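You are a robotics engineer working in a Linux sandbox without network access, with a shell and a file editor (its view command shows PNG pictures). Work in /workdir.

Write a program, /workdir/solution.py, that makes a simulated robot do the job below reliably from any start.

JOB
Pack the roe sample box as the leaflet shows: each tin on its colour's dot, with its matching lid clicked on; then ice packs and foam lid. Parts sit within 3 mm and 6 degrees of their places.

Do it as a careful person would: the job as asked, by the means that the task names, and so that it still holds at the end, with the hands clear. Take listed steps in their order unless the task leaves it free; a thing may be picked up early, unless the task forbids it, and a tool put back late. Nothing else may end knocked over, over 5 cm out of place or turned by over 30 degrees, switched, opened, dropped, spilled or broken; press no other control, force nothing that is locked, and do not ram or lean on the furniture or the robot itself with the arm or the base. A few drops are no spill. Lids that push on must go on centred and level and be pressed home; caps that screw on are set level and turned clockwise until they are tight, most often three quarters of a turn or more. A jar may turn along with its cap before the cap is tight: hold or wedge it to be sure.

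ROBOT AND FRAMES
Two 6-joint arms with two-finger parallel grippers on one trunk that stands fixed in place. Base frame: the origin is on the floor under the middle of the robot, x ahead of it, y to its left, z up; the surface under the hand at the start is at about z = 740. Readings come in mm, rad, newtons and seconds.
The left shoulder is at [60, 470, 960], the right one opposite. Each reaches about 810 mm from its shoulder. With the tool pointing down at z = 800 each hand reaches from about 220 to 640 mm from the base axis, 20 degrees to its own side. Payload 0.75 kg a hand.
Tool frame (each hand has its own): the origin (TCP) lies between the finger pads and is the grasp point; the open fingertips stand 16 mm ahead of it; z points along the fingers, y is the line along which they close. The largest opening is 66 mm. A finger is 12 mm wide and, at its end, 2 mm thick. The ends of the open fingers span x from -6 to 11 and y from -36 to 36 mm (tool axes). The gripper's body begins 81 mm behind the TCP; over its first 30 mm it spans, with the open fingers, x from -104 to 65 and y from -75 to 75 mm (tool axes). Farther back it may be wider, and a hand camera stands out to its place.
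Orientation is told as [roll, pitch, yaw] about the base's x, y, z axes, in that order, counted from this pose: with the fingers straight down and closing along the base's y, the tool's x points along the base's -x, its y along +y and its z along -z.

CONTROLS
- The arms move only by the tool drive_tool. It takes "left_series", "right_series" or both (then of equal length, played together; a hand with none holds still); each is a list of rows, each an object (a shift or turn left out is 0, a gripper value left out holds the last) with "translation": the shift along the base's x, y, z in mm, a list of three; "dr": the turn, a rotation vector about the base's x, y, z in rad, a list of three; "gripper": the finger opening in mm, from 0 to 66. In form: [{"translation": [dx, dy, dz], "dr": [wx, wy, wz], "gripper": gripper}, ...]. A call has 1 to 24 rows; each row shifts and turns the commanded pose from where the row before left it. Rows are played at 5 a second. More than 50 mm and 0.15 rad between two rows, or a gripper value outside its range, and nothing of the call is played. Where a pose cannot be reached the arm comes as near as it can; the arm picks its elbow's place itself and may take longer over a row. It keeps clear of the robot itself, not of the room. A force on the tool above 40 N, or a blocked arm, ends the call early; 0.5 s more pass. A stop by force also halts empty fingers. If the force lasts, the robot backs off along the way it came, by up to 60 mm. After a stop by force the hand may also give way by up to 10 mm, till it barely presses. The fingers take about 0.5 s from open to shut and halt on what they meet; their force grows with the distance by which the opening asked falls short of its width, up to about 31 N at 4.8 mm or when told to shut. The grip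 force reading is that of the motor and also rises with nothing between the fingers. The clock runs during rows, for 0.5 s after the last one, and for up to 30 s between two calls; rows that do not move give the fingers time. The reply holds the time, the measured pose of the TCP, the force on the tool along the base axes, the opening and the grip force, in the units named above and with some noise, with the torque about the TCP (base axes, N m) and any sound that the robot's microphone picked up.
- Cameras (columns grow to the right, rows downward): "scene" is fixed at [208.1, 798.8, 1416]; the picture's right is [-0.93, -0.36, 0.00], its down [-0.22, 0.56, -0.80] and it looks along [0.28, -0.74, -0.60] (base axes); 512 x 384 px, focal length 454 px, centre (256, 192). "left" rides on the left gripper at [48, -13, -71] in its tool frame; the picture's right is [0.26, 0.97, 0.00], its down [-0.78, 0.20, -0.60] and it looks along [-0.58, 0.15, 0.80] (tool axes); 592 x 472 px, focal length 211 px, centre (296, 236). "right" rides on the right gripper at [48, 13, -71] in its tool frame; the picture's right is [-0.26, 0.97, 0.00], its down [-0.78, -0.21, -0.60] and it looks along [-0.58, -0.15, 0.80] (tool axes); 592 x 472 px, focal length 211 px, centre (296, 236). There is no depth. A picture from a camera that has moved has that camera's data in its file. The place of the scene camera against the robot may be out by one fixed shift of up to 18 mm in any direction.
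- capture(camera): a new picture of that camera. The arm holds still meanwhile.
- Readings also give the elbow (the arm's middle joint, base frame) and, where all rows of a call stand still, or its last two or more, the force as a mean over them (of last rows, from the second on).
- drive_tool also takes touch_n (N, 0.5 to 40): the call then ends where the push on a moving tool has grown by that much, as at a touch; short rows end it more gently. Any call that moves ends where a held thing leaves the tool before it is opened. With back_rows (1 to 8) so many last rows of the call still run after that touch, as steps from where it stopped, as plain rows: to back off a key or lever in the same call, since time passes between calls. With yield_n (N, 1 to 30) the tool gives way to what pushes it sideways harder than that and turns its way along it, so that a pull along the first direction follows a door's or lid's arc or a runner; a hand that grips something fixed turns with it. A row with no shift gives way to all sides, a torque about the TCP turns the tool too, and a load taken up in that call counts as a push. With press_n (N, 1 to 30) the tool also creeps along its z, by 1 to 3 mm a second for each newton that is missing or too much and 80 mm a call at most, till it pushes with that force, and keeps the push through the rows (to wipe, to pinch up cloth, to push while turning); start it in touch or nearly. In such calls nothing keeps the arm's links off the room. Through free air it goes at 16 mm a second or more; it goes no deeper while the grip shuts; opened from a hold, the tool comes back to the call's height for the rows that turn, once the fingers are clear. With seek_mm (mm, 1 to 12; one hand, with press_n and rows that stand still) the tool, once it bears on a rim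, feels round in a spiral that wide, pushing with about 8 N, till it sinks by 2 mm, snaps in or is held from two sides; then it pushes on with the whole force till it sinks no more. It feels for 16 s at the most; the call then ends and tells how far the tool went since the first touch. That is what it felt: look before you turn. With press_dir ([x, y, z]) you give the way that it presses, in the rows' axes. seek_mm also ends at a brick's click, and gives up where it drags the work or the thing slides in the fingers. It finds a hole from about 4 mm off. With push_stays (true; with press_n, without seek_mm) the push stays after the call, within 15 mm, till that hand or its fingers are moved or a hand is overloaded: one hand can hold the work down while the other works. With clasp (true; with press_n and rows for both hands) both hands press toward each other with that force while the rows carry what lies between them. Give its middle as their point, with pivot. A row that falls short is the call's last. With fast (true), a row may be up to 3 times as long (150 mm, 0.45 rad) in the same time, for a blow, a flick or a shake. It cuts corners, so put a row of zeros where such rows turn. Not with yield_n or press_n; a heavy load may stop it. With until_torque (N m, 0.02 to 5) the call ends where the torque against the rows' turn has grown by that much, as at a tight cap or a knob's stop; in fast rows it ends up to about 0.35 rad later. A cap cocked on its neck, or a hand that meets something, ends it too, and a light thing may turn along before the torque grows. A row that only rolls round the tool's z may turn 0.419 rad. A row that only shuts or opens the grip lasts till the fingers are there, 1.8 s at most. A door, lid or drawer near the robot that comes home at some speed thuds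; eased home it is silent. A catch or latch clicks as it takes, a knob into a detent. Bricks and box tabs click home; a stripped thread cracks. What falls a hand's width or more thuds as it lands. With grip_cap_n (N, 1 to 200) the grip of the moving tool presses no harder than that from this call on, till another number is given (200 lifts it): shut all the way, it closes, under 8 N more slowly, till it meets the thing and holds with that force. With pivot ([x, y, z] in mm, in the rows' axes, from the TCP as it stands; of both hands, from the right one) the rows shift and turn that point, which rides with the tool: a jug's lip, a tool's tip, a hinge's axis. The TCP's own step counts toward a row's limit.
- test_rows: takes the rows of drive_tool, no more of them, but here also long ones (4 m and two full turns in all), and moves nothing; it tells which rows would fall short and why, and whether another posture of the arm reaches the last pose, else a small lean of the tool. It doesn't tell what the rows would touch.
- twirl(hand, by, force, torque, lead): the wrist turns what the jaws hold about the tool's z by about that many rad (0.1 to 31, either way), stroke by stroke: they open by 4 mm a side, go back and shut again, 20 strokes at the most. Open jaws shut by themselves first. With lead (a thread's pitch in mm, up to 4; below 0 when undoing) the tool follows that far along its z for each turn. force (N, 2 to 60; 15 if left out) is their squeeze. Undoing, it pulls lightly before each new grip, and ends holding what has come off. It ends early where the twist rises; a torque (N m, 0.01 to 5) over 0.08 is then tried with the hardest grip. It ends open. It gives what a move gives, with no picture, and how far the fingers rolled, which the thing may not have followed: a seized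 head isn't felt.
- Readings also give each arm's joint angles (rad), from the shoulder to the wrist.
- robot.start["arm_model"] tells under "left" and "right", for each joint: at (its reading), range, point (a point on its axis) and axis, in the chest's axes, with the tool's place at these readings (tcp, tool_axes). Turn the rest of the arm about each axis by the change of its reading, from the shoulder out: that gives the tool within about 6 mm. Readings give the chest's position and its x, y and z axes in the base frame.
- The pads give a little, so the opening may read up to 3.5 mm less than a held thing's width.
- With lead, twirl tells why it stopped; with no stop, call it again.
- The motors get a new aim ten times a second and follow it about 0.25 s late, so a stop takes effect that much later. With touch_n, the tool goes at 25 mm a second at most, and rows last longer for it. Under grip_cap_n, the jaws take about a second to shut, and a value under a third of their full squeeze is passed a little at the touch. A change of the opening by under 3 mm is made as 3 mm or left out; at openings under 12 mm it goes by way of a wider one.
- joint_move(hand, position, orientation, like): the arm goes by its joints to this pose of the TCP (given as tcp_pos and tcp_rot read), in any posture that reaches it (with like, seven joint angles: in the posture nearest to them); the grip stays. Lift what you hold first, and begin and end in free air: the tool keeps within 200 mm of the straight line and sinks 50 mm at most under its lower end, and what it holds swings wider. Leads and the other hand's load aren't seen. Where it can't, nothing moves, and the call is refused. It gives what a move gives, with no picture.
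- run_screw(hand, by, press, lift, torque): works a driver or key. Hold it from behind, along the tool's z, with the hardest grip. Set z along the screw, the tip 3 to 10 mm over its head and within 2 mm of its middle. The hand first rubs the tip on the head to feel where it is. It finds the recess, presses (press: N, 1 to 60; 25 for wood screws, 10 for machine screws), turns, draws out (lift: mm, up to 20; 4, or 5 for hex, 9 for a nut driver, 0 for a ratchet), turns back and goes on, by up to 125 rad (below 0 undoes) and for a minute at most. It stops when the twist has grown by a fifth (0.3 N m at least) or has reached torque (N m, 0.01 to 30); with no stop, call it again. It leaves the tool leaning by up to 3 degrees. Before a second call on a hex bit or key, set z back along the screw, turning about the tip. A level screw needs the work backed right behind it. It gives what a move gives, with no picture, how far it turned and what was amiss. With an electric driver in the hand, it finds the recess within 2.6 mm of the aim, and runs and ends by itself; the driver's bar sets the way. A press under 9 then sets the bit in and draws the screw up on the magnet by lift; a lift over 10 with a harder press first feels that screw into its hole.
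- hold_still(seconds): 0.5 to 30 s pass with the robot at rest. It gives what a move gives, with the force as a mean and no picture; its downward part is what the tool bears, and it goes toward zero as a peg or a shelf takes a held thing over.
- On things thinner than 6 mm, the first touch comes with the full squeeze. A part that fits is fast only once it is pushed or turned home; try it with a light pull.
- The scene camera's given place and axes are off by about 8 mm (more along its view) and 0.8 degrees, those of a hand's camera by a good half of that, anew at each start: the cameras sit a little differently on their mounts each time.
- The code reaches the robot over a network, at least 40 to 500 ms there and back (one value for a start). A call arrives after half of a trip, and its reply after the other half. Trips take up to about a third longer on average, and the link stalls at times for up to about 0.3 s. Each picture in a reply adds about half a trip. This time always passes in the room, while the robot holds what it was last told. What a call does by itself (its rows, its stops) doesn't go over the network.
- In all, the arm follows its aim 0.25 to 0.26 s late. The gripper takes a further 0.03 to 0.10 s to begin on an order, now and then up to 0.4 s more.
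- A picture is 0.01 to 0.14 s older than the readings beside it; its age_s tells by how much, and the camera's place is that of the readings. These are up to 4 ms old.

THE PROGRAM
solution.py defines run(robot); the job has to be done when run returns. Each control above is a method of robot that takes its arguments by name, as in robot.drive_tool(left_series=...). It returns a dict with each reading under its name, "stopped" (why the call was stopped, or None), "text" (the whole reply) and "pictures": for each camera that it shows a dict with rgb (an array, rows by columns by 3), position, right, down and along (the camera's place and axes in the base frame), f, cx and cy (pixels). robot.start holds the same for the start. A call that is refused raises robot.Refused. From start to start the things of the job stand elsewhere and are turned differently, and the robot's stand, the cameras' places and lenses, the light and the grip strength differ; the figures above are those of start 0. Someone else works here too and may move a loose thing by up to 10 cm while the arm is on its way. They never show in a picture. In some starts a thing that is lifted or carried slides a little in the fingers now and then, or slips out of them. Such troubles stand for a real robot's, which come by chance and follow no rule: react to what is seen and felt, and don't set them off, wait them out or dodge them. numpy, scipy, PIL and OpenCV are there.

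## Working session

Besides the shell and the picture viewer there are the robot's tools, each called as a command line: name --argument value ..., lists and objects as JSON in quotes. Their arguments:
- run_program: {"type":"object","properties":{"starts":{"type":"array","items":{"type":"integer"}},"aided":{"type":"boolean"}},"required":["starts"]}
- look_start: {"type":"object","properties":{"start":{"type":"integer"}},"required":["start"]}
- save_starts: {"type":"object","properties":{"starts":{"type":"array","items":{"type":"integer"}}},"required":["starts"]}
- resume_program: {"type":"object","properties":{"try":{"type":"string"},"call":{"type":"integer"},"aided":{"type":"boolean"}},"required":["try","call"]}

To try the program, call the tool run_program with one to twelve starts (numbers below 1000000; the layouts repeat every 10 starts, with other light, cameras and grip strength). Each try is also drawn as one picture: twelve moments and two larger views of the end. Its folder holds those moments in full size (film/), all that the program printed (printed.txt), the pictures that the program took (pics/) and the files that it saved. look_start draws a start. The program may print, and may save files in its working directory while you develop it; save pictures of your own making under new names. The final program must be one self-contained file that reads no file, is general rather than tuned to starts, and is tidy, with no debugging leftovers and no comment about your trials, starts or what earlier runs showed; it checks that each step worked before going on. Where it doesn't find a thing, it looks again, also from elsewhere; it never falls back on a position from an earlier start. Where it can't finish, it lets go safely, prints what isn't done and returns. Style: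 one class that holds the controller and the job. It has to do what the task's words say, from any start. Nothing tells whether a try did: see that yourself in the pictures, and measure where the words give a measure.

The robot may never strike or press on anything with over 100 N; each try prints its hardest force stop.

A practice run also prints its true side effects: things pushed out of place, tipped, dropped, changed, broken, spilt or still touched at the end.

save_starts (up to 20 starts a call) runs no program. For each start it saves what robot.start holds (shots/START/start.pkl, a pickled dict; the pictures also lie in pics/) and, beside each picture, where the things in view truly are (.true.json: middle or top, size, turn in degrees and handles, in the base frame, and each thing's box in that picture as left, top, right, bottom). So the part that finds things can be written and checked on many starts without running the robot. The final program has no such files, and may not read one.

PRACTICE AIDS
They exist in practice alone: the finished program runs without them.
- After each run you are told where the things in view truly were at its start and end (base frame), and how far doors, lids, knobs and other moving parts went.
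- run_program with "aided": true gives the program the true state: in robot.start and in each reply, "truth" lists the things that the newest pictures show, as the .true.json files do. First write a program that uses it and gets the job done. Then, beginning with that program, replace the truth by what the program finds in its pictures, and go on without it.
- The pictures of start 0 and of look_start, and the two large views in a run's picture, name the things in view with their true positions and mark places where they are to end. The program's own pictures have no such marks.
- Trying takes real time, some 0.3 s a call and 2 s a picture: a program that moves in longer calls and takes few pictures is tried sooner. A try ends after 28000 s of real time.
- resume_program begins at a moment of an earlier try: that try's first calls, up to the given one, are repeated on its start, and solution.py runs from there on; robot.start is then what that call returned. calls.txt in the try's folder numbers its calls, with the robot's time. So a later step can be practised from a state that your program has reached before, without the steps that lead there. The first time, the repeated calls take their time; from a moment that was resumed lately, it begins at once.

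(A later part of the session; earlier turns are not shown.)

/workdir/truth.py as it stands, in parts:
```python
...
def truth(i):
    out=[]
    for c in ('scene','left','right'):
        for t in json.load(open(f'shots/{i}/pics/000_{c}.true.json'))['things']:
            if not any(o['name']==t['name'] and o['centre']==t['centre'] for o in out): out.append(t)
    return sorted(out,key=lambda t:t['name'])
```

```bash
cd /workdir; ls; cat src/a_head.py; cat base.py
```

```text
base.py
e1.py
e2.py
e3.py
e4.py
f1.py
f2.py
f3.py
f4.py
f5.py
f6.py
geo.py
mont.py
pics
runs
shots
solution.py
src
start0
t1.py
truth.py
v
"""Pack the roe sample box: tins, their lids, the ice packs, the foam lid.

Lengths are in mm, angles in rad. A pose is a 4 x 4 matrix. A thing's own frame
stands in the middle of its underside, with x along its length.
"""
from types import SimpleNamespace as Record

import cv2
import numpy as np
from scipy.spatial.transform import Rotation

HANDS = ("left", "right")
UPPER_ARM, FOREARM, HAND_LENGTH = np.array([60.0, 0.0, 300.0]), 300.0, 199.7
TOOL_DOWN = np.diag([-1.0, 1.0, -1.0, 1.0])
FLANGE = np.array([[0.0, 0.0, 1.0], [0.0, 1.0, 0.0], [-1.0, 0.0, 0.0]])
TIP = 16.0                      # the fingertips stand this far ahead of the TCP
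WIDE = 66.0                     # largest opening

# The table's level defines the height in the world frame; the arms are calibrated to it.
TABLE = 740.0
# Half length, half width and height.
SIZE = {"tin": (23.0, 23.0, 34.0), "lid": (26.5, 26.5, 12.0), "pack": (60.0, 10.0, 40.0),
        "cover": (163.0, 93.0, 22.0), "box": (163.0, 93.0, 62.0)}
ROUND = ("tin", "lid")
BOX_WALL, BOX_FLOOR, BOX_DECK = 15.0, 18.0, 30.0
POCKETS = [(x, y) for x in (-70.0, 0.0, 70.0) for y in (-35.0, 35.0)]
POCKET_RADIUS, DOT_RADIUS = 23.8, 15.85
SLOTS, SLOT_SIZE = (-130.0, 130.0), (10.8, 60.8)
HANDLE = (40.0, 10.0, 44.0)     # of the foam lid ("cover")

# Grid of the views from above.
CELL, GRID_X, GRID_Y = 2.5, (170.0, 900.0), (-900.0, 700.0)


def turn(axis, angle):
    return Rotation.from_rotvec(np.eye(3)["xyz".index(axis)] * angle).as_matrix()


def pose(position=(0, 0, 0), rotation=np.eye(3)):
    matrix = np.eye(4)
    matrix[:3, :3], matrix[:3, 3] = rotation, position
    return matrix


def inverse(matrix):
    return pose(-matrix[:3, :3].T @ matrix[:3, 3], matrix[:3, :3].T)


def carry(matrix, points):
    return np.asarray(points, float) @ matrix[:3, :3].T + matrix[:3, 3]


def nudge(matrix, step):
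    """The pose shifted by step[:3] and turned about its own origin by step[3:] (world axes)."""
    return pose(matrix[:3, 3] + step[:3], Rotation.from_rotvec(step[3:]).as_matrix() @ matrix[:3, :3])


def between(start, end):
    """The step that nudges start to end."""
    return np.r_[end[:3, 3] - start[:3, 3], Rotation.from_matrix(end[:3, :3] @ start[:3, :3].T).as_rotvec()]


def heading(matrix):
    return np.arctan2(matrix[1, 0], matrix[0, 0])


def lean(matrix):
    return np.arccos(np.clip(matrix[2, 2], -1, 1))


def wrap(angle, period=2 * np.pi):
    return (angle + period / 2) % period - period / 2


def ring(x, y, z, radius, count=48):
    """Points on a level circle, each with its tangent (six columns)."""
    a = np.arange(count) * 2 * np.pi / count
    return np.c_[x + radius * np.cos(a), y + radius * np.sin(a), z + 0 * a, -np.sin(a), np.cos(a), 0 * a]


def line(start, end, count, inset=0.0):
    """Points on a straight edge, each with its tangent (six columns)."""
    start, end = np.array(start, float), np.array(end, float)
    length = np.linalg.norm(end - start)
    along = np.linspace(inset, length - inset, count)[:, None] / length
    return np.c_[start + along * (end - start), np.tile((end - start) / length, (count, 1))]


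def corners(a, b, z):
    return np.array([[a, b, z], [-a, b, z], [-a, -b, z], [a, -b, z]], float)

import numpy as np, pickle, time
from scipy.spatial.transform import Rotation as Rot
R0=np.diag([-1.,1,-1])
SH={'left':np.array([60.,470,960]),'right':np.array([60.,-470,960])}
def rot_of(rpy): return Rot.from_euler('xyz',rpy).as_matrix()@R0
def pose_R(az,tilt):
    return Rot.from_euler('z',az).as_matrix()@Rot.from_euler('y',-tilt).as_matrix()@R0
class B:
    def __init__(s,robot):
        s.r=robot; s.last=robot.start; s.log=[]
        s.cmd={h:(s.pose(h)[0],R0.copy()) for h in SH}; s.f=open('out.txt','w')
    def pose(s,h): return np.array(s.last[h+'_tcp_pos']),rot_of(s.last[h+'_tcp_rot'])
    def rec(s,tag,rep,**k):
        s.last=rep
        d={a:b for a,b in rep.items()}; d['tag']=tag; d['cmd']={h:(p.copy(),R.copy()) for h,(p,R) in s.cmd.items()}; d.update(k); s.log.append(d)
    def move(s,h,p,R=None,g=None,step=40,extra=0,**k):
        p0,Ra=s.cmd[h]; p=np.array(p,float)
        if R is None: R=Ra
        w=Rot.from_matrix(R@Ra.T).as_rotvec()
        n=int(max(1,np.ceil(np.linalg.norm(p-p0)/step),np.ceil(np.linalg.norm(w)/0.12)))
        row={'translation':((p-p0)/n).tolist(),'dr':(w/n).tolist()}
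        if g is not None: row['gripper']=g
        rows=[row]*n+[{}]*extra
        s.cmd[h]=(p,R)
        for i in range(0,len(rows),24):
            t=time.time(); rep=s.r.drive_tool(**{h+'_series':rows[i:i+24]},**k)
            s.rec('move',rep,hand=h,wall=time.time()-t)
        pm,Rm=s.pose(h)
        print(h,'cmd',p.round(1),'err',(pm-p).round(1),np.degrees(Rot.from_matrix(Rm@R.T).as_rotvec()).round(1),'F',rep[h+'_wrist_force'],'t',rep['time'],rep['stopped'],list(rep['pictures']),round(time.time()-t,2),file=s.f,flush=True)
        return rep
    def cap(s,c):
        t=time.time(); rep=s.r.capture(camera=c); l=s.last; s.rec('cap',rep,hand=c,wall=time.time()-t); return rep
    def az(s,h,p): return np.arctan2(p[1]-SH[h][1],p[0]-SH[h][0])
    def save(s,n='log.pkl'): pickle.dump((s.r.start,s.log),open(n,'wb'))
def rx(a): c,s=np.cos(a),np.sin(a); return np.array([[1,0,0],[0,c,-s],[0,s,c]])
def ry(a): c,s=np.cos(a),np.sin(a); return np.array([[c,0,s],[0,1,0],[-s,0,c]])
def rz(a): c,s=np.cos(a),np.sin(a); return np.array([[c,-s,0],[s,c,0],[0,0,1]])
FL=np.array([[0,0,1.],[0,1,0],[-1,0,0]])
def fk(h,q):
    R=rz(q[0])@ry(q[1]); p=SH[h]+R@[60,0,300]; R=R@ry(q[2]-np.pi/2); p=p+300*R[:,0]
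    R=R@rx(q[3])@ry(q[4])@rx(q[5]); return p+199.7*R[:,0],R@FL
def ik(h,p,R):
    w=p-199.7*R[:,2]-SH[h]; az=np.arctan2(w[1],w[0]); r=np.hypot(w[0],w[1]); d=np.hypot(r,w[2]); L=np.hypot(60,300); o=np.arctan2(60,300)
    bend=np.arccos(np.clip((d*d-L*L-9e4)/(600*L),-1,1))
    sh=np.arctan2(r,w[2])-np.arctan2(300*np.sin(bend),L+300*np.cos(bend))-o; el=bend+o
    M=(rz(az)@ry(sh+el-np.pi/2)).T@R@FL.T
    return np.array([az,sh,el,np.arctan2(M[1,0],-M[2,0]),np.arccos(np.clip(M[0,0],-1,1)),np.arctan2(M[0,1],M[0,2])])
def qread(h,d): return ik(h,np.array(d[h+'_tcp_pos']),rot_of(d[h+'_tcp_rot']))
```

```bash
cd /workdir; cat src/b_see.py
```

```text
    # ------------------------------------------------------------------ the arms' geometry

    def links(self, hand, joints):
        """Origin and axes of each link, from the trunk to the tool."""
        point, axes = self.shoulder[hand], np.eye(3)
        frames = [(point, axes)]
        for k, (axis, angle) in enumerate(zip("zyyxyx", joints - np.array([0, 0, np.pi / 2, 0, 0, 0]))):
            if k == 2:
                point = point + axes @ UPPER_ARM
            elif k == 3:
                point = point + FOREARM * axes[:, 0]
            axes = axes @ turn(axis, angle)
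            frames.append((point, axes))
        return frames

    def forward(self, hand, joints):
        point, axes = self.links(hand, joints)[-1]
        return pose(point + HAND_LENGTH * axes[:, 0], axes @ FLANGE)

    def joints_for(self, hand, tool):
        """Joint angles, elbow up, for one tool pose or a stack of them."""
        wrist = tool[..., :3, 3] - HAND_LENGTH * tool[..., :3, 2] - self.shoulder[hand]
        upper, kink = np.linalg.norm(UPPER_ARM), np.arctan2(UPPER_ARM[0], UPPER_ARM[2])
        waist = np.arctan2(wrist[..., 1], wrist[..., 0])
        bend = np.arccos(np.clip(((wrist ** 2).sum(-1) - upper ** 2 - FOREARM ** 2) / (2 * upper * FOREARM), -1, 1))
        lift = (np.arctan2(np.hypot(wrist[..., 0], wrist[..., 1]), wrist[..., 2])
                - np.arctan2(FOREARM * np.sin(bend), upper + FOREARM * np.cos(bend)))
        forearm = Rotation.from_euler("ZY", np.stack([waist, lift + bend - np.pi / 2], -1)).as_matrix()
        m = np.swapaxes(forearm, -1, -2) @ tool[..., :3, :3] @ FLANGE.T
        return np.stack([waist, lift - kink, bend + kink, np.arctan2(m[..., 1, 0], -m[..., 2, 0]),
                         np.arccos(np.clip(m[..., 0, 0], -1, 1)), np.arctan2(m[..., 0, 1], m[..., 0, 2])], -1)

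    # ------------------------------------------------------------------ calibration
    # One Kalman filter holds, for each arm, small errors of its links and joints and a local
    # remainder, and also a shift of the box. They explain how the truth differs from the readings.

    def start_calibration(self):
        links = np.tile([3.0, 3.0, 3.0, 0.008, 0.008, 0.008], 7)
        joints = np.outer([0.02, 0.02, 0.025, 0.04, 0.04, 0.04], [1.0, 0.15, 0.15]).ravel()
        self.remainder = np.array([0.7, 0.7, 0.7, 0.002, 0.002, 0.002])
        arm = np.r_[links, joints, self.remainder]
        self.part = {hand: slice(k * len(arm), (k + 1) * len(arm)) for k, hand in enumerate(HANDS)}
        self.spread = np.diag(np.r_[arm, arm, 40.0, 40.0, 0.2] ** 2)
        self.errors = np.zeros(len(self.spread))
        self.last_sight = {}

    def sensitivity(self, hand, read, point):
        """How each error of the arm shifts and turns what rides on the tool, at a point."""
        joints = self.joints_for(hand, read)
        frames = self.links(hand, joints)

        def free(origin, axes):
            return np.block([[axes, np.cross(axes.T, point - origin).T], [np.zeros((3, 3)), axes]])

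        columns = [free(*frame) for frame in frames]
        for frame, axis, angle in zip(frames[1:], (5, 4, 4, 3, 4, 3), joints):
            columns.append(np.outer(free(*frame)[:, axis], [1, np.sin(angle), np.cos(angle)]))
        return np.hstack(columns + [free(read[:3, 3], np.eye(3))])

    def true_pose(self, hand, read):
        return nudge(read, self.sensitivity(hand, read, read[:3, 3]) @ self.errors[self.part[hand]])

    def read_pose(self, hand, true):
        read = true
        for _ in range(4):
            read = nudge(read, between(self.true_pose(hand, read), true))
        return read

    def tool(self, hand):
        return self.true_pose(hand, self.read[hand])

    def box_pose(self):
        return nudge(self.box_found, np.r_[self.errors[-3:-1], 0, 0, 0, self.errors[-1]])

    def aim_view(self, view):
        """Give a picture its camera's true pose. The local remainder fades as the hand moves on."""
        if view.hand in self.last_sight:
            step = between(self.last_sight[view.hand], view.read)
            keep = np.exp(-(np.linalg.norm(step[:3]) + 200 * np.linalg.norm(step[3:])) / 150)
            local = np.arange(self.part[view.hand].stop - 6, self.part[view.hand].stop)
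            self.errors[local] *= keep
            self.spread[local] *= keep
            self.spread[:, local] *= keep
            self.spread[local, local] += (1 - keep ** 2) * self.remainder ** 2
        self.last_sight[view.hand] = view.read
        view.camera = self.true_pose(view.hand, view.read) @ self.mount[view.hand]

    def sight(self, view, kind, guess, reaches, start=None, hidden=None):
        """Fit the box, or a thing that stands level, allowing for the doubt about the camera's pose."""
        effect = np.zeros((6, len(self.errors)))
        effect[:, self.part[view.hand]] = -self.sensitivity(view.hand, view.read, guess[:3, 3])
        if kind == "box":
            effect[[0, 1, 5], [-3, -2, -1]] = 1
            own = np.array([0.1, 0.1, 0.1, 0.0007, 0.0007, 0.0007])
        else:
            own = np.array([30, 30, 0.6, 0.006, 0.006, 0.3])
        prior = effect @ self.spread @ effect.T + np.diag(own ** 2)
        fit = self.fit(view, kind, guess, prior, reaches, start, hidden)
        fit.effect = effect
        return fit

    def learn(self, view, fit):
        """Take a good fit into the calibration; gives the thing's pose under the new one."""
        seen = inverse(view.camera) @ fit.pose
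        gain = self.spread @ fit.effect.T @ np.linalg.inv(fit.prior)
        self.errors += gain @ fit.step
        self.spread -= gain @ (fit.prior - fit.spread) @ gain.T
        view.camera = self.true_pose(view.hand, view.read) @ self.mount[view.hand]
        return view.camera @ seen

    # ------------------------------------------------------------------ pictures

    def make_view(self, hand, picture):
        given = self.camera_pose(picture)
        self.read[hand] = given @ inverse(self.given_mount[hand])
        return Record(hand=hand, rgb=picture["rgb"].astype(np.float32) * self.balance[hand], read=self.read[hand],
                      opening=self.opening[hand], f=picture["f"], camera=given,
                      centre=np.array([picture["cx"], picture["cy"]]) - 0.5)

    @staticmethod
    def camera_pose(picture):
        axes = np.array([picture["right"], picture["down"], picture["along"]]).T
        return pose(picture["position"], Rotation.from_matrix(axes).as_matrix())

    @staticmethod
    def project(view, points):
        seen = carry(inverse(view.camera), points)
        return seen[..., :2] / np.maximum(seen[..., 2:], 1.0) * view.f + view.centre

    @staticmethod
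    def sample(image, pixels, outside=0):
        pixels = np.clip(pixels, -9, 9999).astype(np.float32).reshape(len(pixels), -1, 2)
        return cv2.remap(image, pixels, None, cv2.INTER_LINEAR, borderMode=cv2.BORDER_CONSTANT, borderValue=outside)

    def from_above(self, view, mask, height, outside=0):
        """A mask of the picture, laid on the grid at a height."""
        return self.sample(mask.astype(np.float32), self.project(view, self.grid + [0, 0, height]), outside)

    @staticmethod
    def colours(view):
        """Masks of the table, of blue plastic and of white foam."""
        red, green, blue = cv2.split(cv2.GaussianBlur(view.rgb, (0, 0), 0.7) + 4)
        blues = (blue > 1.27 * green) & (blue > 1.5 * red)
        table = (red < 0.8 * green) & (blue > 0.82 * green) & ~blues
        level = np.median(green[table]) if table.sum() > 500 else 90.0
        return table, blues, (np.minimum(red, blue) > 0.85 * green) & (green > 0.85 * red) & (green > 1.15 * level)

    def colour_at(self, view, place, radius, hidden):
        """The colour of a disc: of roe, of a lid or of a dot."""
        points = np.vstack([ring(0, 0, 0, r * radius, 24)[:, :3] for r in (0.25, 0.45, 0.65, 0.8)])
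        pixels = self.project(view, carry(place, points))
        shown = self.sample(hidden, pixels, 1)[:, 0] == 0
        if shown.sum() < 20:
            return None
        red, green, blue = np.median(self.sample(view.rgb, pixels[shown])[:, 0], 0) + 4
        if red - blue < 0.27 * red:
            return "black"
        return "orange" if green - blue < 0.46 * (red - blue) else "yellow"

    def cover_up(self, view, solids=(), margin=3):
        """Mask of what the fingers and some solids, given as (kind, pose), hide in a picture."""
        mask = np.zeros(view.rgb.shape[:2], np.uint8)
        tool = view.camera @ inverse(self.mount[view.hand])
        for side in (-1, 1):
            top, tip, end, inner = self.project(view, carry(tool, self.finger(side, view.opening)))
            far = [a + 2000 * (b - a) / np.linalg.norm(b - a) for a, b in ((end, inner), (tip, top))]
            cv2.fillPoly(mask, [np.array([tip, end] + far).round().astype(np.int32)], 1)
        for kind, place in solids:
            a, b, height = SIZE[kind]
            foot = ring(0, 0, 0, a, 24)[:, :3] if kind in ROUND else corners(a, b, 0)
            seen = carry(inverse(view.camera) @ place, np.vstack([foot, foot + [0, 0, height]]))
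            front, behind = seen[seen[:, 2] >= 5], seen[seen[:, 2] < 5]
            if len(front):
                share = (front[:, None, 2:] - 5) / (front[:, None, 2:] - behind[None, :, 2:])
                cuts = (front[:, None] + share * (behind[None] - front[:, None])).reshape(-1, 3)
                seen = np.vstack([front, cuts])
                pixels = seen[:, :2] / seen[:, 2:] * view.f + view.centre
                cv2.fillConvexPoly(mask, cv2.convexHull(pixels.round().astype(np.int32)), 1)
        return cv2.dilate(mask, np.ones((2 * margin + 1,) * 2, np.uint8))

    # ------------------------------------------------------------------ outlines and their fit

    @staticmethod
    def finger(side, opening):
        """Four points on a finger's outline: outer edge, both ends of the tip, inner edge."""
        points = np.array([[13.3, 18.6, -24.0], [4.8, 2.46, 16.0], [-4.8, 0.07, 15.75], [-22.5, 4.87, -34.0]])
        return (points + [0, opening / 2, 0]) * [1, side, 1]

    def outline(self, kind, eye):
        """The edges of a thing that show from a point, in its own frame."""
        if kind == "fingers":
            edges = []
            for side in (-1, 1):
                top, tip, end, inner = self.finger(side, WIDE)
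                mine = [line(top, tip, 20, 3), line(tip - [0, 2.32 * side, 0], end, 8, 2), line(end, inner, 20, 3)]
                edges.append(np.vstack(mine) * [1, 1, 1, side, side, side])
            return np.vstack(edges)
        a, b, height = SIZE[kind]
        if kind in ROUND:
            top, foot = ring(0, 0, height, a, 72), ring(0, 0, 0, a, 72)
            facing = (top[:, :2] * (eye[:2] - top[:, :2])).sum(1) > 0
            edges = [top[~facing], foot[facing]]
            distance = np.hypot(*eye[:2])
            for side in (-1, 1) if distance > 1.3 * a else ():
                angle = np.arctan2(eye[1], eye[0]) + side * np.arccos(a / distance)
                x, y = a * np.cos(angle), a * np.sin(angle)
                edges.append(line((x, y, 0), (x, y, height), int(height / 4), 2) * [1, 1, 1, 1, 1, side])
            return np.vstack(edges)
        if kind == "pack":
            return self.block_outline(a, b, 0, height, eye, 2)
        if kind == "cover":
            return self.block_outline(a, b, 10, height, eye, 22)
        return self.box_outline(eye)

    @staticmethod
    def block_outline(a, b, low, high, eye, inset):
        top, foot = corners(a, b, high), corners(a, b, low)
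        facing = [eye[1] > b, eye[0] < -a, eye[1] < -b, eye[0] > a]
        edges = []
        for k in range(4):
            level = foot if facing[k] else top
            edges.append(line(level[k], level[(k + 1) % 4], 14 if k % 2 else 30, inset))
            if facing[k] != facing[k - 1] and inset < 5:
                edges.append(line(foot[k], top[k], 12, inset) * [1, 1, 1, 1, 1, -1 if facing[k] else 1])
        return np.vstack(edges)

    def box_outline(self, eye):
        a, b, height = SIZE["box"]

        def through(edges, level):
            share = (level - edges[:, 2:3]) / (eye[2] - edges[:, 2:3])
            return edges[:, :2] + share * (eye[:2] - edges[:, :2])

        inside = []
        for x, y in POCKETS:
            dot = ring(x, y, BOX_FLOOR + 0.7, DOT_RADIUS, 36)
            inside.append(dot[np.hypot(*(through(dot, BOX_DECK) - [x, y]).T) < POCKET_RADIUS - 2])
            inside.append(ring(x, y, BOX_DECK, POCKET_RADIUS))
        for x in SLOTS:
            rim = corners(*SLOT_SIZE, BOX_DECK) + [x, 0, 0]
            inside += [line(rim[k - 1], rim[k], 6 if k % 2 else 24, 3) for k in range(4)]
        inside = np.vstack(inside)
        inside = inside[(abs(through(inside, height)) < [a - BOX_WALL - 2, b - BOX_WALL - 2]).all(1)]
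        rim = corners(a, b, height)
        facing = [eye[0] > a, eye[1] > b, eye[0] < -a, eye[1] < -b]
        return np.vstack([inside] + [line(rim[k - 1], rim[k], 50 if k % 2 else 30, 20) for k in range(4)
                                     if not facing[k]])

    def find_edges(self, image, pixels, normals, reach):
        """Offset and strength of the best edge across each point. In a mask, only edges that rise outward."""
        offsets = np.arange(-reach - 1, reach + 1.01, 0.5)
        profile = self.sample(image, pixels[:, None] + offsets[:, None] * normals[:, None])
        slope = profile[:, 2:] - profile[:, :-2]
        if slope.ndim == 3:
            slope = np.linalg.norm(slope, axis=2)
        offsets, inner = offsets[2:-2], slope[:, 1:-1]
        peaks = (inner >= slope[:, :-2]) & (inner > slope[:, 2:])
        best = np.argmax(np.sqrt(np.maximum(inner, 0)) * peaks * np.exp(-0.5 * (offsets / reach) ** 2), 1)
        rows = np.arange(len(pixels))
        before, peak, after = (slope[rows, best + k] for k in range(3))
        shift = np.clip(0.5 * (before - after) / np.minimum(before - 2 * peak + after, -1e-6), -1, 1)
        return offsets[best] + 0.5 * shift, peak * peaks[rows, best]

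    def fit(self, view, kind, guess, prior, reaches, start=None, hidden=None):
        """Fit a thing's outline to a picture's edges, from coarse to fine.

        The search begins at start, or at the guess; prior is the covariance of the step from the guess.
        Wide searches go by view.backdrop where there is one: a mask that is low on the thing.
        """
        hidden = self.cover_up(view) if hidden is None else hidden
        backdrop = getattr(view, "backdrop", None) if kind != "box" else None
        weight = np.linalg.inv(prior)
        step = between(guess, guess if start is None else start)
        result = Record(prior=prior, spread=prior, share=0.0, count=0, shown=0.0)
        for reach in reaches:
            place = nudge(guess, step)
            edges = self.outline(kind, carry(inverse(place), view.camera[:3, 3]))
            points = carry(place, edges[:, :3])
            pixels = self.project(view, points)
            along = self.project(view, points + 0.1 * edges[:, 3:] @ place[:3, :3].T) - pixels
            normals = np.c_[-along[:, 1], along[:, 0]] / (np.linalg.norm(along, axis=1, keepdims=True) + 1e-9)
            shown = ((pixels > reach + 2) & (pixels < np.array(hidden.shape[::-1]) - reach - 3)).all(1)
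            shown &= (self.sample(hidden, pixels, 1)[:, 0] == 0) & (carry(inverse(view.camera), points)[:, 2] > 15)
            if shown.sum() < 12:
                result.share, result.count = 0.0, 0
                break
            points, pixels, normals = points[shown], pixels[shown], normals[shown]
            image = backdrop if backdrop is not None and reach > 2 else view.rgb
            offsets, strength = self.find_edges(image, pixels, normals, reach)
            strong = strength > 8
            slopes = np.stack([((self.project(view, points + move) - pixels) * normals).sum(1) / size
                               for move, size in [(0.01 * e, 0.01) for e in np.eye(3)]
                               + [(1e-4 * np.cross(e, points - place[:3, 3]), 1e-4) for e in np.eye(3)]], 1)
            change, noise = np.zeros(6), max(0.6, 0.35 * reach)
            for scale in (reach, reach / 2, reach / 4, reach / 4, reach / 6, reach / 6):
                trust = strong / (1 + ((offsets - slopes @ change) / max(scale, 0.4)) ** 2) ** 2 / noise ** 2
                spread = np.linalg.inv(slopes.T * trust @ slopes + weight)
                change = spread @ (slopes.T * trust @ offsets - weight @ step)
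            step = step + change
            good = strong & (abs(offsets - slopes @ change) < 0.6)
            result.spread, result.share, result.count, result.shown = spread, good.mean(), good.sum(), shown.mean()
            result.pixels, result.good = pixels, good
        result.step, result.pose, result.surprise = step, nudge(guess, step), np.sqrt(step @ weight @ step)
        return result

    # ------------------------------------------------------------------ finding things

    def calibrate_camera(self, hand, views):
        """White balance, and the camera's true place on the hand, by the open fingers' outline."""
        pixels = np.vstack([view.rgb[::4, ::4].reshape(-1, 3) for view in views])
        pixels = pixels[pixels.max(1) < 250]
        white = np.median(pixels[pixels.min(1) > np.percentile(pixels.min(1), 96)], 0)
        self.balance[hand] = (white.mean() / white).astype(np.float32)
        for view in views:
            view.rgb = view.rgb * self.balance[hand]
        stack = np.stack([view.rgb for view in views])
        bright = np.sort(stack.max(3), 0)[-2]
        blend = Record(**{**vars(views[0]), "camera": self.given_mount[hand], "rgb": stack.mean(0),
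                          "backdrop": cv2.GaussianBlur(4 * np.clip(bright, 60, 100), (0, 0), 1.0)})
        about_camera = np.eye(6)
        about_camera[:3, 3:] = np.cross(np.eye(3), -blend.camera[:3, 3]).T
        prior = about_camera @ np.diag(np.r_[[8.0] * 3, [0.006] * 3] ** 2) @ about_camera.T
        fit = self.fit(blend, "fingers", np.eye(4), prior, (45, 30, 15, 8, 4, 2, 2), hidden=0 * bright.astype(np.uint8))
        self.mount[hand] = inverse(fit.pose) @ self.given_mount[hand]
        return fit.share > 0.6

    def disc(self, inner, outer):
        steps = np.arange(-int(outer / CELL) - 1, int(outer / CELL) + 2) * CELL
        radius = np.hypot(*np.meshgrid(steps, steps))
        kernel = ((radius >= inner) & (radius <= outer)).astype(np.float32)
        return kernel / kernel.sum()

    def spot_box(self, view):
        """The box's rough pose by its six dots, and how clearly they show (0 to 6)."""
        high, low = view.rgb.max(2) + 4, view.rgb.min(2) + 4
        pale = (low > 0.72 * high) & (low > 0.4 * np.percentile(low, 98))
        shown = self.cover_up(view) == 0
        dotted = ~pale & shown & (view.rgb[..., 0] > 0.7 * view.rgb[..., 1])
        dots = (cv2.filter2D(self.from_above(view, dotted, TABLE + BOX_FLOOR), -1, self.disc(0, 13))
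                * cv2.filter2D(self.from_above(view, pale, TABLE + BOX_FLOOR), -1, self.disc(21, 38)) ** 2)
        dots = cv2.GaussianBlur(dots, (0, 0), 1.0)
        best = (0.0, np.eye(4))
        for angle in np.radians(np.arange(-135, -44, 2)):
            shifts = (np.array(POCKETS) @ turn("z", angle)[:2, :2].T / CELL).round().astype(int)
            score = sum(np.roll(dots, tuple(-shift), (0, 1)) for shift in shifts)
            cell = np.unravel_index(score.argmax(), score.shape)
            if score[cell] > best[0]:
                best = (score[cell], pose(self.grid[cell] + [0, 0, TABLE], turn("z", angle)))
        return best

    def sight_box(self, view, start=None, solids=()):
        """Calibrate the arm by the box, if enough of it shows."""
        hidden = self.cover_up(view, solids)
        fits = [self.sight(view, "box", self.box_pose(), reaches, start, hidden)
                for reaches in ((10, 7, 4, 3, 2, 1.5), (4, 2, 1.5))]
        fit = max(fits, key=lambda one: one.count)
        if fit.count < 50 or fit.share < 0.5 or fit.surprise > 8:
            return False
        self.learn(view, fit)
        return True

    def spot_things(self, view, solids=()):
        """The tins, lids and ice packs that stand on the table in a picture."""
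        table, blue, _ = self.colours(view)
        hidden = self.cover_up(view, [("box", self.box_pose()), *solids])
        shown = hidden == 0
        self.bare |= self.from_above(view, table & shown, TABLE) > 0.5
        eye = view.camera[:3, 3]
        steep = np.linalg.norm(self.grid[..., :2] - eye[:2], axis=2) < 1.5 * (eye[2] - TABLE)
        found = []

        def try_fit(kind, guess, backdrop):
            view.backdrop = cv2.GaussianBlur(255 * backdrop.astype(np.float32), (0, 0), 0.8)
            span = np.clip(6 * view.f / np.linalg.norm(eye - guess[:3, 3]), 4, 14)
            fit = self.sight(view, kind, guess, (round(span), round(span * 0.7), 3, 2, 1.5), hidden=hidden)
            fit.kind = kind
            if fit.share > 0.6 and fit.shown > 0.55 and fit.surprise < 5:
                found.append(fit)

        solid = ~table & ~blue & shown
        for kind in ROUND:
            radius, _, height = SIZE[kind]
            foot = np.minimum(*(self.from_above(view, solid | ~shown, TABLE + z, 1) for z in (0, height)))
            top, open_top = (self.from_above(view, mask, TABLE + height) for mask in (solid, shown))
            around = np.maximum(*(self.from_above(view, ~solid & shown, TABLE + z) for z in (0, height)))
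            filled = cv2.filter2D(foot, -1, self.disc(0, radius - 1))
            score = filled + cv2.filter2D(around, -1, self.disc(radius + 1, radius + 7))
            score *= (filled > 0.8) & (cv2.filter2D(top * open_top, -1, self.disc(0, radius)) > 0.55) & steep
            for cell in np.argwhere((score > 1.4) & (score == cv2.dilate(score, np.ones((21, 21))))):
                try_fit(kind, pose(self.grid[tuple(cell)] + [0, 0, TABLE]), ~solid)
        foot = (self.from_above(view, blue & shown, TABLE + SIZE["pack"][2])
                * self.from_above(view, blue | ~shown, TABLE, 1) > 0.5) & steep
        count, labels = cv2.connectedComponents(cv2.morphologyEx(foot.astype(np.uint8), cv2.MORPH_CLOSE, np.ones((3, 3))))
        for label in range(1, count):
            cells = self.grid[labels == label][:, :2].astype(np.float32)
            middle, sides, angle = cv2.minAreaRect(cells)
            if 95 < max(sides) < 150 and 10 < min(sides) < 45:
                angle = np.radians(angle + (90 if sides[1] > sides[0] else 0))
                try_fit("pack", pose([*middle, TABLE], turn("z", angle)), ~blue)
        view.backdrop = None
        best = []
        for fit in sorted(found, key=lambda one: 0.05 * one.surprise - one.share):
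            if all(np.linalg.norm(fit.pose[:2, 3] - other.pose[:2, 3]) > 28 for other in best):
                top = fit.pose @ pose([0, 0, SIZE[fit.kind][2]])
                fit.colour = self.colour_at(view, top, 20, hidden) if fit.kind in ROUND else "blue"
                best.append(fit)
        return best
```

```bash
cd /workdir; cat t1.py; cat e4.py; cat truth.py; cat mont.py
```

```text
import sys,pickle,time
from truth import truth
from mont import mont
src=open('src/a_head.py').read()+'''
class P:
    def __init__(self,start):
        self.shoulder={h:np.array(start["chest position"])+start["arm_model"][h]["point"][1] for h in HANDS}
        self.read={h:pose(start[h+"_tcp_pos"],Rotation.from_euler("xyz",start[h+"_tcp_rot"]).as_matrix())@TOOL_DOWN for h in HANDS}
        self.given_mount={h:inverse(self.read[h])@self.camera_pose(start["pictures"][h]) for h in HANDS}
        self.mount=dict(self.given_mount);self.opening={h:66 for h in HANDS};self.balance={h:np.ones(3,np.float32) for h in HANDS}
        x,y=np.meshgrid(np.arange(*GRID_X,CELL),np.arange(*GRID_Y,CELL),indexing="ij");self.grid=np.dstack([x,y,0*x]);self.bare=np.zeros(x.shape,bool)
        self.start_calibration()
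'''+open('src/b_see.py').read()
exec(compile(src,'src','exec'))
np.set_printoptions(suppress=True,linewidth=200,precision=2)
def prep(n,verbose=False):
    st,log=pickle.load(open(f'runs/006_start{n}/log.pkl','rb'));p=P(st)
    V=[p.make_view(d['hand'],d['pictures'][d['hand']]) for d in log if d['tag']=='cap']
    for h in HANDS: ok=p.calibrate_camera(h,[v for v in V if v.hand==h]); verbose and print(h,ok,between(p.given_mount[h],p.mount[h]),p.balance[h])
    for v in V: p.aim_view(v); v.score=p.spot_box(v)[0]
    p.box_found=p.spot_box(max(V,key=lambda v:v.score))[1];s=''
    for v in sorted(V,key=lambda v:-v.score):
        p.aim_view(v);sc,g=p.spot_box(v)
        ok=p.sight_box(v,g if sc>1.5 and np.linalg.norm(between(g,p.box_pose()))<50 else None);s+='%s%.1f%s '%(v.hand[0],v.score,'+' if ok else '-')
    verbose and print(s,p.box_pose()[:3,3],np.degrees(heading(p.box_pose())))
    return p,V
if __name__=='__main__':
  for n in map(int,sys.argv[1:]):
    t=time.time();p,V=prep(n,True);T=truth(n);tb=[t for t in T if 'sample' in t['name']][0]
    G=pose(tb['centre'][:2]+[740],turn('z',-np.pi/2))@inverse(p.box_pose());seen={};t1=time.time()
    for k,v in enumerate(V):
        p.aim_view(v)
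        for f in p.spot_things(v):
            c=(G@f.pose)[:3,3];m=min(T,key=lambda t:np.hypot(*(c[:2]-t['centre'][:2])));e=c-(m['centre'][:2]+[740])
            nm={'tin':f.colour and f.colour+' roe tin','lid':f.colour and f.colour+' tin lid','pack':'small ice pack'}[f.kind]
            if nm!=m['name'] or np.hypot(*e[:2])>12: print('  BAD',k,nm,m['name'],c,e,round(f.share,2),round(f.shown,2),round(f.surprise,1))
            else: seen.setdefault(T.index(m),[]).append(np.linalg.norm(e))
    print(n,' '.join('%s%d:%.0f'%(t['name'].split()[-1][0],len(seen.get(i,[])),max(seen.get(i,[99]))) for i,t in enumerate(T) if 'foam' not in t['name']),round(t1-t,1),round(time.time()-t1,1))
def run(robot):
    b=B(robot)
    def go(h,r,az,z,t,tw=0):
        az=np.radians(az)*(1 if h=='right' else -1)
        p=np.r_[SH[h][:2]+r*np.array([np.cos(az),np.sin(az)]),z]
        b.move(h,p,pose_R(az,np.radians(t))@rz(np.radians(tw)),extra=2)
    for h in ('left','right'): go(h,280,0,1000,0)
    V={'right':[(280,0,1000,0,0),(420,-15,1000,-10,0),(530,15,980,0,0),(550,40,980,0,0),(600,45,940,20,-30),(500,35,920,10,30),(540,60,980,0,0),(400,50,980,0,0)],
       'left':[(280,0,1000,0,0),(420,5,980,0,0),(550,10,980,0,0),(550,32,980,0,0),(600,45,940,20,30),(600,55,960,25,-20),(540,60,980,0,0),(400,50,980,0,0)]}
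    for h in ('right','left'):
        for v in V[h]: go(h,*v); b.cap(h)
        go(h,280,0,1000,0)
    b.save()
import json,glob
def truth(i):
    out=[]
    for c in ('scene','left','right'):
        for t in json.load(open(f'shots/{i}/pics/000_{c}.true.json'))['things']:
            if not any(o['name']==t['name'] and o['centre']==t['centre'] for o in out): out.append(t)
    return sorted(out,key=lambda t:t['name'])
import sys,cv2,numpy as np
def mont(ims,cols,out,scale=1):
    ims=[cv2.resize(i,None,fx=scale,fy=scale,interpolation=cv2.INTER_AREA if scale<1 else cv2.INTER_CUBIC) if scale!=1 else i for i in ims]
    H=max(i.shape[0] for i in ims);W=max(i.shape[1] for i in ims)
    rows=(len(ims)+cols-1)//cols
    M=np.zeros((rows*H,cols*W,3),np.uint8)
    for k,i in enumerate(ims): M[k//cols*H:k//cols*H+i.shape[0],k%cols*W:k%cols*W+i.shape[1]]=i
    cv2.imwrite(out,M)
if __name__=='__main__':
    mont([cv2.imread(f) for f in sys.argv[4:]],int(sys.argv[2]),sys.argv[1],float(sys.argv[3]))
```

```bash
cd /workdir; python3 - <<'E'
from truth import truth
for i in range(10):
    print(i,' | '.join('%s %s %s'%(t['name'].replace(' roe','').replace('small ','').replace(' tin lid','L').replace(' tin','T'),[round(c) for c in t['centre'][:2]],t.get('turn', t.get('turn_deg','')) if 'tin' not in t['name'] else '') for t in truth(i)))
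print(truth(0)[0], [t for t in truth(0) if 'foam' in t['name']])
E
ls runs; cat shots/0/pics/000_scene.true.json | head -c 1500
```

```text
0 blackT [518, 229]  | blackT [571, 125]  | blackL [383, 262]  | blackL [265, -90]  | foam box lid [526, -493]  | foam sample box [495, -100]  | orangeT [610, 222]  | orangeT [347, -46]  | orangeL [480, 311]  | orangeL [640, 421]  | ice pack [431, 148]  | ice pack [316, -174]  | yellowT [627, 322]  | yellowT [294, 214]  | yellowL [307, 79]  | yellowL [400, 353] 
1 blackT [404, 102]  | blackT [649, 134]  | blackL [312, 210]  | blackL [301, 88]  | foam box lid [447, -585]  | foam sample box [495, -150]  | orangeT [572, 336]  | orangeT [504, 60]  | orangeL [274, 302]  | orangeL [727, 253]  | ice pack [323, -147]  | ice pack [317, -228]  | yellowT [462, 242]  | yellowT [296, -46]  | yellowL [477, 371]  | yellowL [546, 170] 
2 blackT [466, 371]  | blackT [698, 242]  | blackL [639, 405]  | blackL [330, 143]  | foam box lid [482, -496]  | foam sample box [545, -50]  | orangeT [620, 255]  | orangeT [541, 172]  | orangeL [364, 310]  | orangeL [383, 23]  | ice pack [308, -111]  | ice pack [401, -167]  | yellowT [534, 282]  | yellowT [447, 177]  | yellowL [447, 465]  | yellowL [448, 265] 
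3 blackT [495, 331]  | blackT [731, 272]  | blackL [350, 421]  | blackL [400, 239]  | foam box lid [458, -408]  | foam sample box [495, 0]  | orangeT [567, 360]  | orangeT [643, 422]  | orangeL [310, 293]  | orangeL [329, 63]  | ice pack [275, -104]  | ice pack [623, 6]  | yellowT [564, 471]  | yellowT [301, 168]  | yellowL [488, 207]  | yellowL [403, 339] 
4 blackT [590, 115]  | blackT [647, -255]  | blackL [575, 18]  | blackL [291, -112]  | foam box lid [386, -681]  | foam sample box [495, -300]  | orangeT [379, 84]  | orangeT [514, -76]  | orangeL [360, 231]  | orangeL [276, -226]  | ice pack [337, -241]  | ice pack [324, -401]  | yellowT [281, 15]  | yellowT [512, 206]  | yellowL [243, 112]  | yellowL [383, -19] 
5 blackT [715, 213]  | blackT [633, 108]  | blackL [446, 325]  | blackL [333, 31]  | foam box lid [510, -538]  | foam sample box [545, -150]  | orangeT [554, 190]  | orangeT [552, 105]  | orangeL [338, 179]  | orangeL [458, 73]  | ice pack [318, -94]  | ice pack [397, -162]  | yellowT [638, 297]  | yellowT [553, 304]  | yellowL [355, 309]  | yellowL [443, 161] 
6 blackT [505, 383]  | blackT [645, 216]  | blackL [591, 417]  | blackL [481, 294]  | foam box lid [536, -350]  | foam sample box [545, -50]  | orangeT [352, 313]  | orangeT [463, 479]  | orangeL [397, 49]  | orangeL [388, 156]  | ice pack [376, -35]  | ice pack [378, -162]  | yellowT [617, 328]  | yellowT [551, 197]  | yellowL [344, 466]  | yellowL [746, 256] 
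7 blackT [504, 166]  | blackT [678, 144]  | blackL [457, 338]  | blackL [287, 196]  | foam box lid [449, -442]  | foam sample box [495, -50]  | orangeT [537, 337]  | orangeT [578, 252]  | orangeL [375, 260]  | orangeL [425, 181]  | ice pack [319, 120]  | ice pack [320, -68]  | yellowT [638, 327]  | yellowT [424, 468]  | yellowL [303, 374]  | yellowL [575, 423] 
8 blackT [771, 311]  | blackT [516, 198]  | blackL [295, 397]  | blackL [291, 31]  | foam box lid [526, -467]  | foam sample box [495, -100]  | orangeT [649, 222]  | orangeT [421, 380]  | orangeL [343, 142]  | orangeL [511, 116]  | ice pack [274, -95]  | ice pack [367, -79]  | yellowT [676, 299]  | yellowT [373, 301]  | yellowL [294, 226]  | yellowL [560, 276] 
9 blackT [699, 350]  | blackT [603, 98]  | blackL [457, 230]  | blackL [341, 84]  | foam box lid [527, -529]  | foam sample box [545, -150]  | orangeT [435, 111]  | orangeT [637, 232]  | orangeL [354, 3]  | orangeL [361, 200]  | ice pack [361, -97]  | ice pack [365, -285]  | yellowT [423, 319]  | yellowT [675, 75]  | yellowL [338, 348]  | yellowL [521, 85] 
{'name': 'black roe tin', 'centre': [518.0, 229.0, 757.0], 'size': [46.0, 46.0, 34.0], 'yaw': 9.0, 'tilt': 0, 'foot_top_z': [740.0, 774.0], 'box': [202, 245, 226, 273]} [{'name': 'foam box lid', 'centre': [526.0, -493.0, 762.0], 'size': [326.0, 186.0, 44.0], 'yaw': -19.0, 'tilt': 0, 'foot_top_z': [740.0, 784.0], 'box': [250, 82, 362, 134]}, {'name': 'foam sample box', 'centre': [495.0, -100.0, 771.0], 'size': [326.0, 186.0, 62.0], 'yaw': -90.0, 'tilt': 0, 'foot_top_z': [740.0, 802.0], 'box': [218, 124, 326, 223]}]
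002_start4
003_start0
004_start0
004_start10
005_start0
006_start0
006_start1
006_start16
006_start17
006_start18
006_start19
006_start2
006_start3
006_start4
006_start5
{"time_s": 0.0, "things": [{"name": "orange roe tin", "centre": [610.0, 222.0, 757.0], "size": [46.0, 46.0, 34.0], "yaw": -104.0, "tilt": 0, "foot_top_z": [740.0, 774.0], "box": [163, 232, 187, 259]}, {"name": "orange roe tin", "centre": [347.0, -46.0, 757.0], "size": [46.0, 46.0, 34.0], "yaw": 19.0, "tilt": 0, "foot_top_z": [740.0, 774.0], "box": [317, 187, 338, 209]}, {"name": "black roe tin", "centre": [518.0, 229.0, 757.0], "size": [46.0, 46.0, 34.0], "yaw": 9.0, "tilt": 0, "foot_top_z": [740.0, 774.0], "box": [202, 245, 226, 273]}, {"name": "black roe tin", "centre": [571.0, 125.0, 757.0], "size": [46.0, 46.0, 34.0], "yaw": -61.0, "tilt": 0, "foot_top_z": [740.0, 774.0], "box": [201, 209, 222, 234]}, {"name": "yellow roe tin", "centre": [627.0, 322.0, 757.0], "size": [46.0, 46.0, 34.0], "yaw": 77.0, "tilt": 0, "foot_top_z": [740.0, 774.0], "box": [129, 263, 156, 292]}, {"name": "yellow roe tin", "centre": [294.0, 214.0, 757.0], "size": [46.0, 46.0, 34.0], "yaw": -66.0, "tilt": 0, "foot_top_z": [740.0, 774.0], "box": [311, 267, 336, 297]}, {"name": "small ice pack", "centre": [431.0, 148.0, 760.0], "size": [120.0, 20.0, 40.0], "yaw": -162.0, "tilt": 0, "foot_top_z": [740.0, 780.0], "box": [238, 231, 296, 252]}, {"name": "small ice pack", "centre": [316.0, -174.0, 760.0], "size": [120.0, 20.0, 40.0], "yaw": -153.0, "tilt": 0, "foot_top_z": [740.0, 780.0], "box": [327, 160, 376, 180]}, {"name": "foam box lid", "centre": [526.0, -493.0, 762.0], "size": [326.0, 186.0, 44.0], 
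```

View /workdir/start0/pics/000_scene.png

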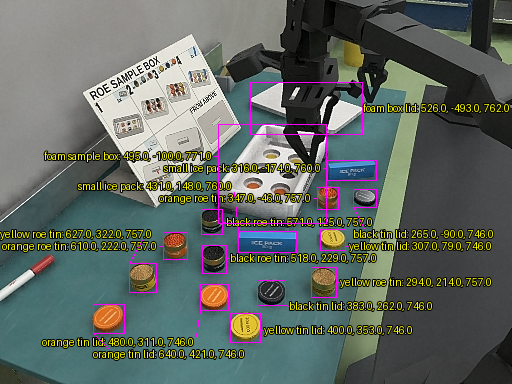

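```bash
cd /workdir; ls runs/006_start0/pics | head -40; python3 mont.py v/a.png 3 0.8 $(ls runs/006_start0/pics/*left*.png | sed -n '2,7p')
```

```text
000_left.json
000_left.png
000_right.json
000_right.png
000_scene.json
000_scene.png
005_right.json
005_right.png
007_right.json
007_right.png
010_right.json
010_right.png
012_right.json
012_right.png
015_right.json
015_right.png
017_right.json
017_right.png
020_right.json
020_right.png
022_right.json
022_right.png
026_left.json
026_left.png
028_left.json
028_left.png
031_left.json
031_left.png
033_left.json
033_left.png
036_left.json
036_left.png
038_left.json
038_left.png
041_left.json
041_left.png
043_left.json
043_left.png
```

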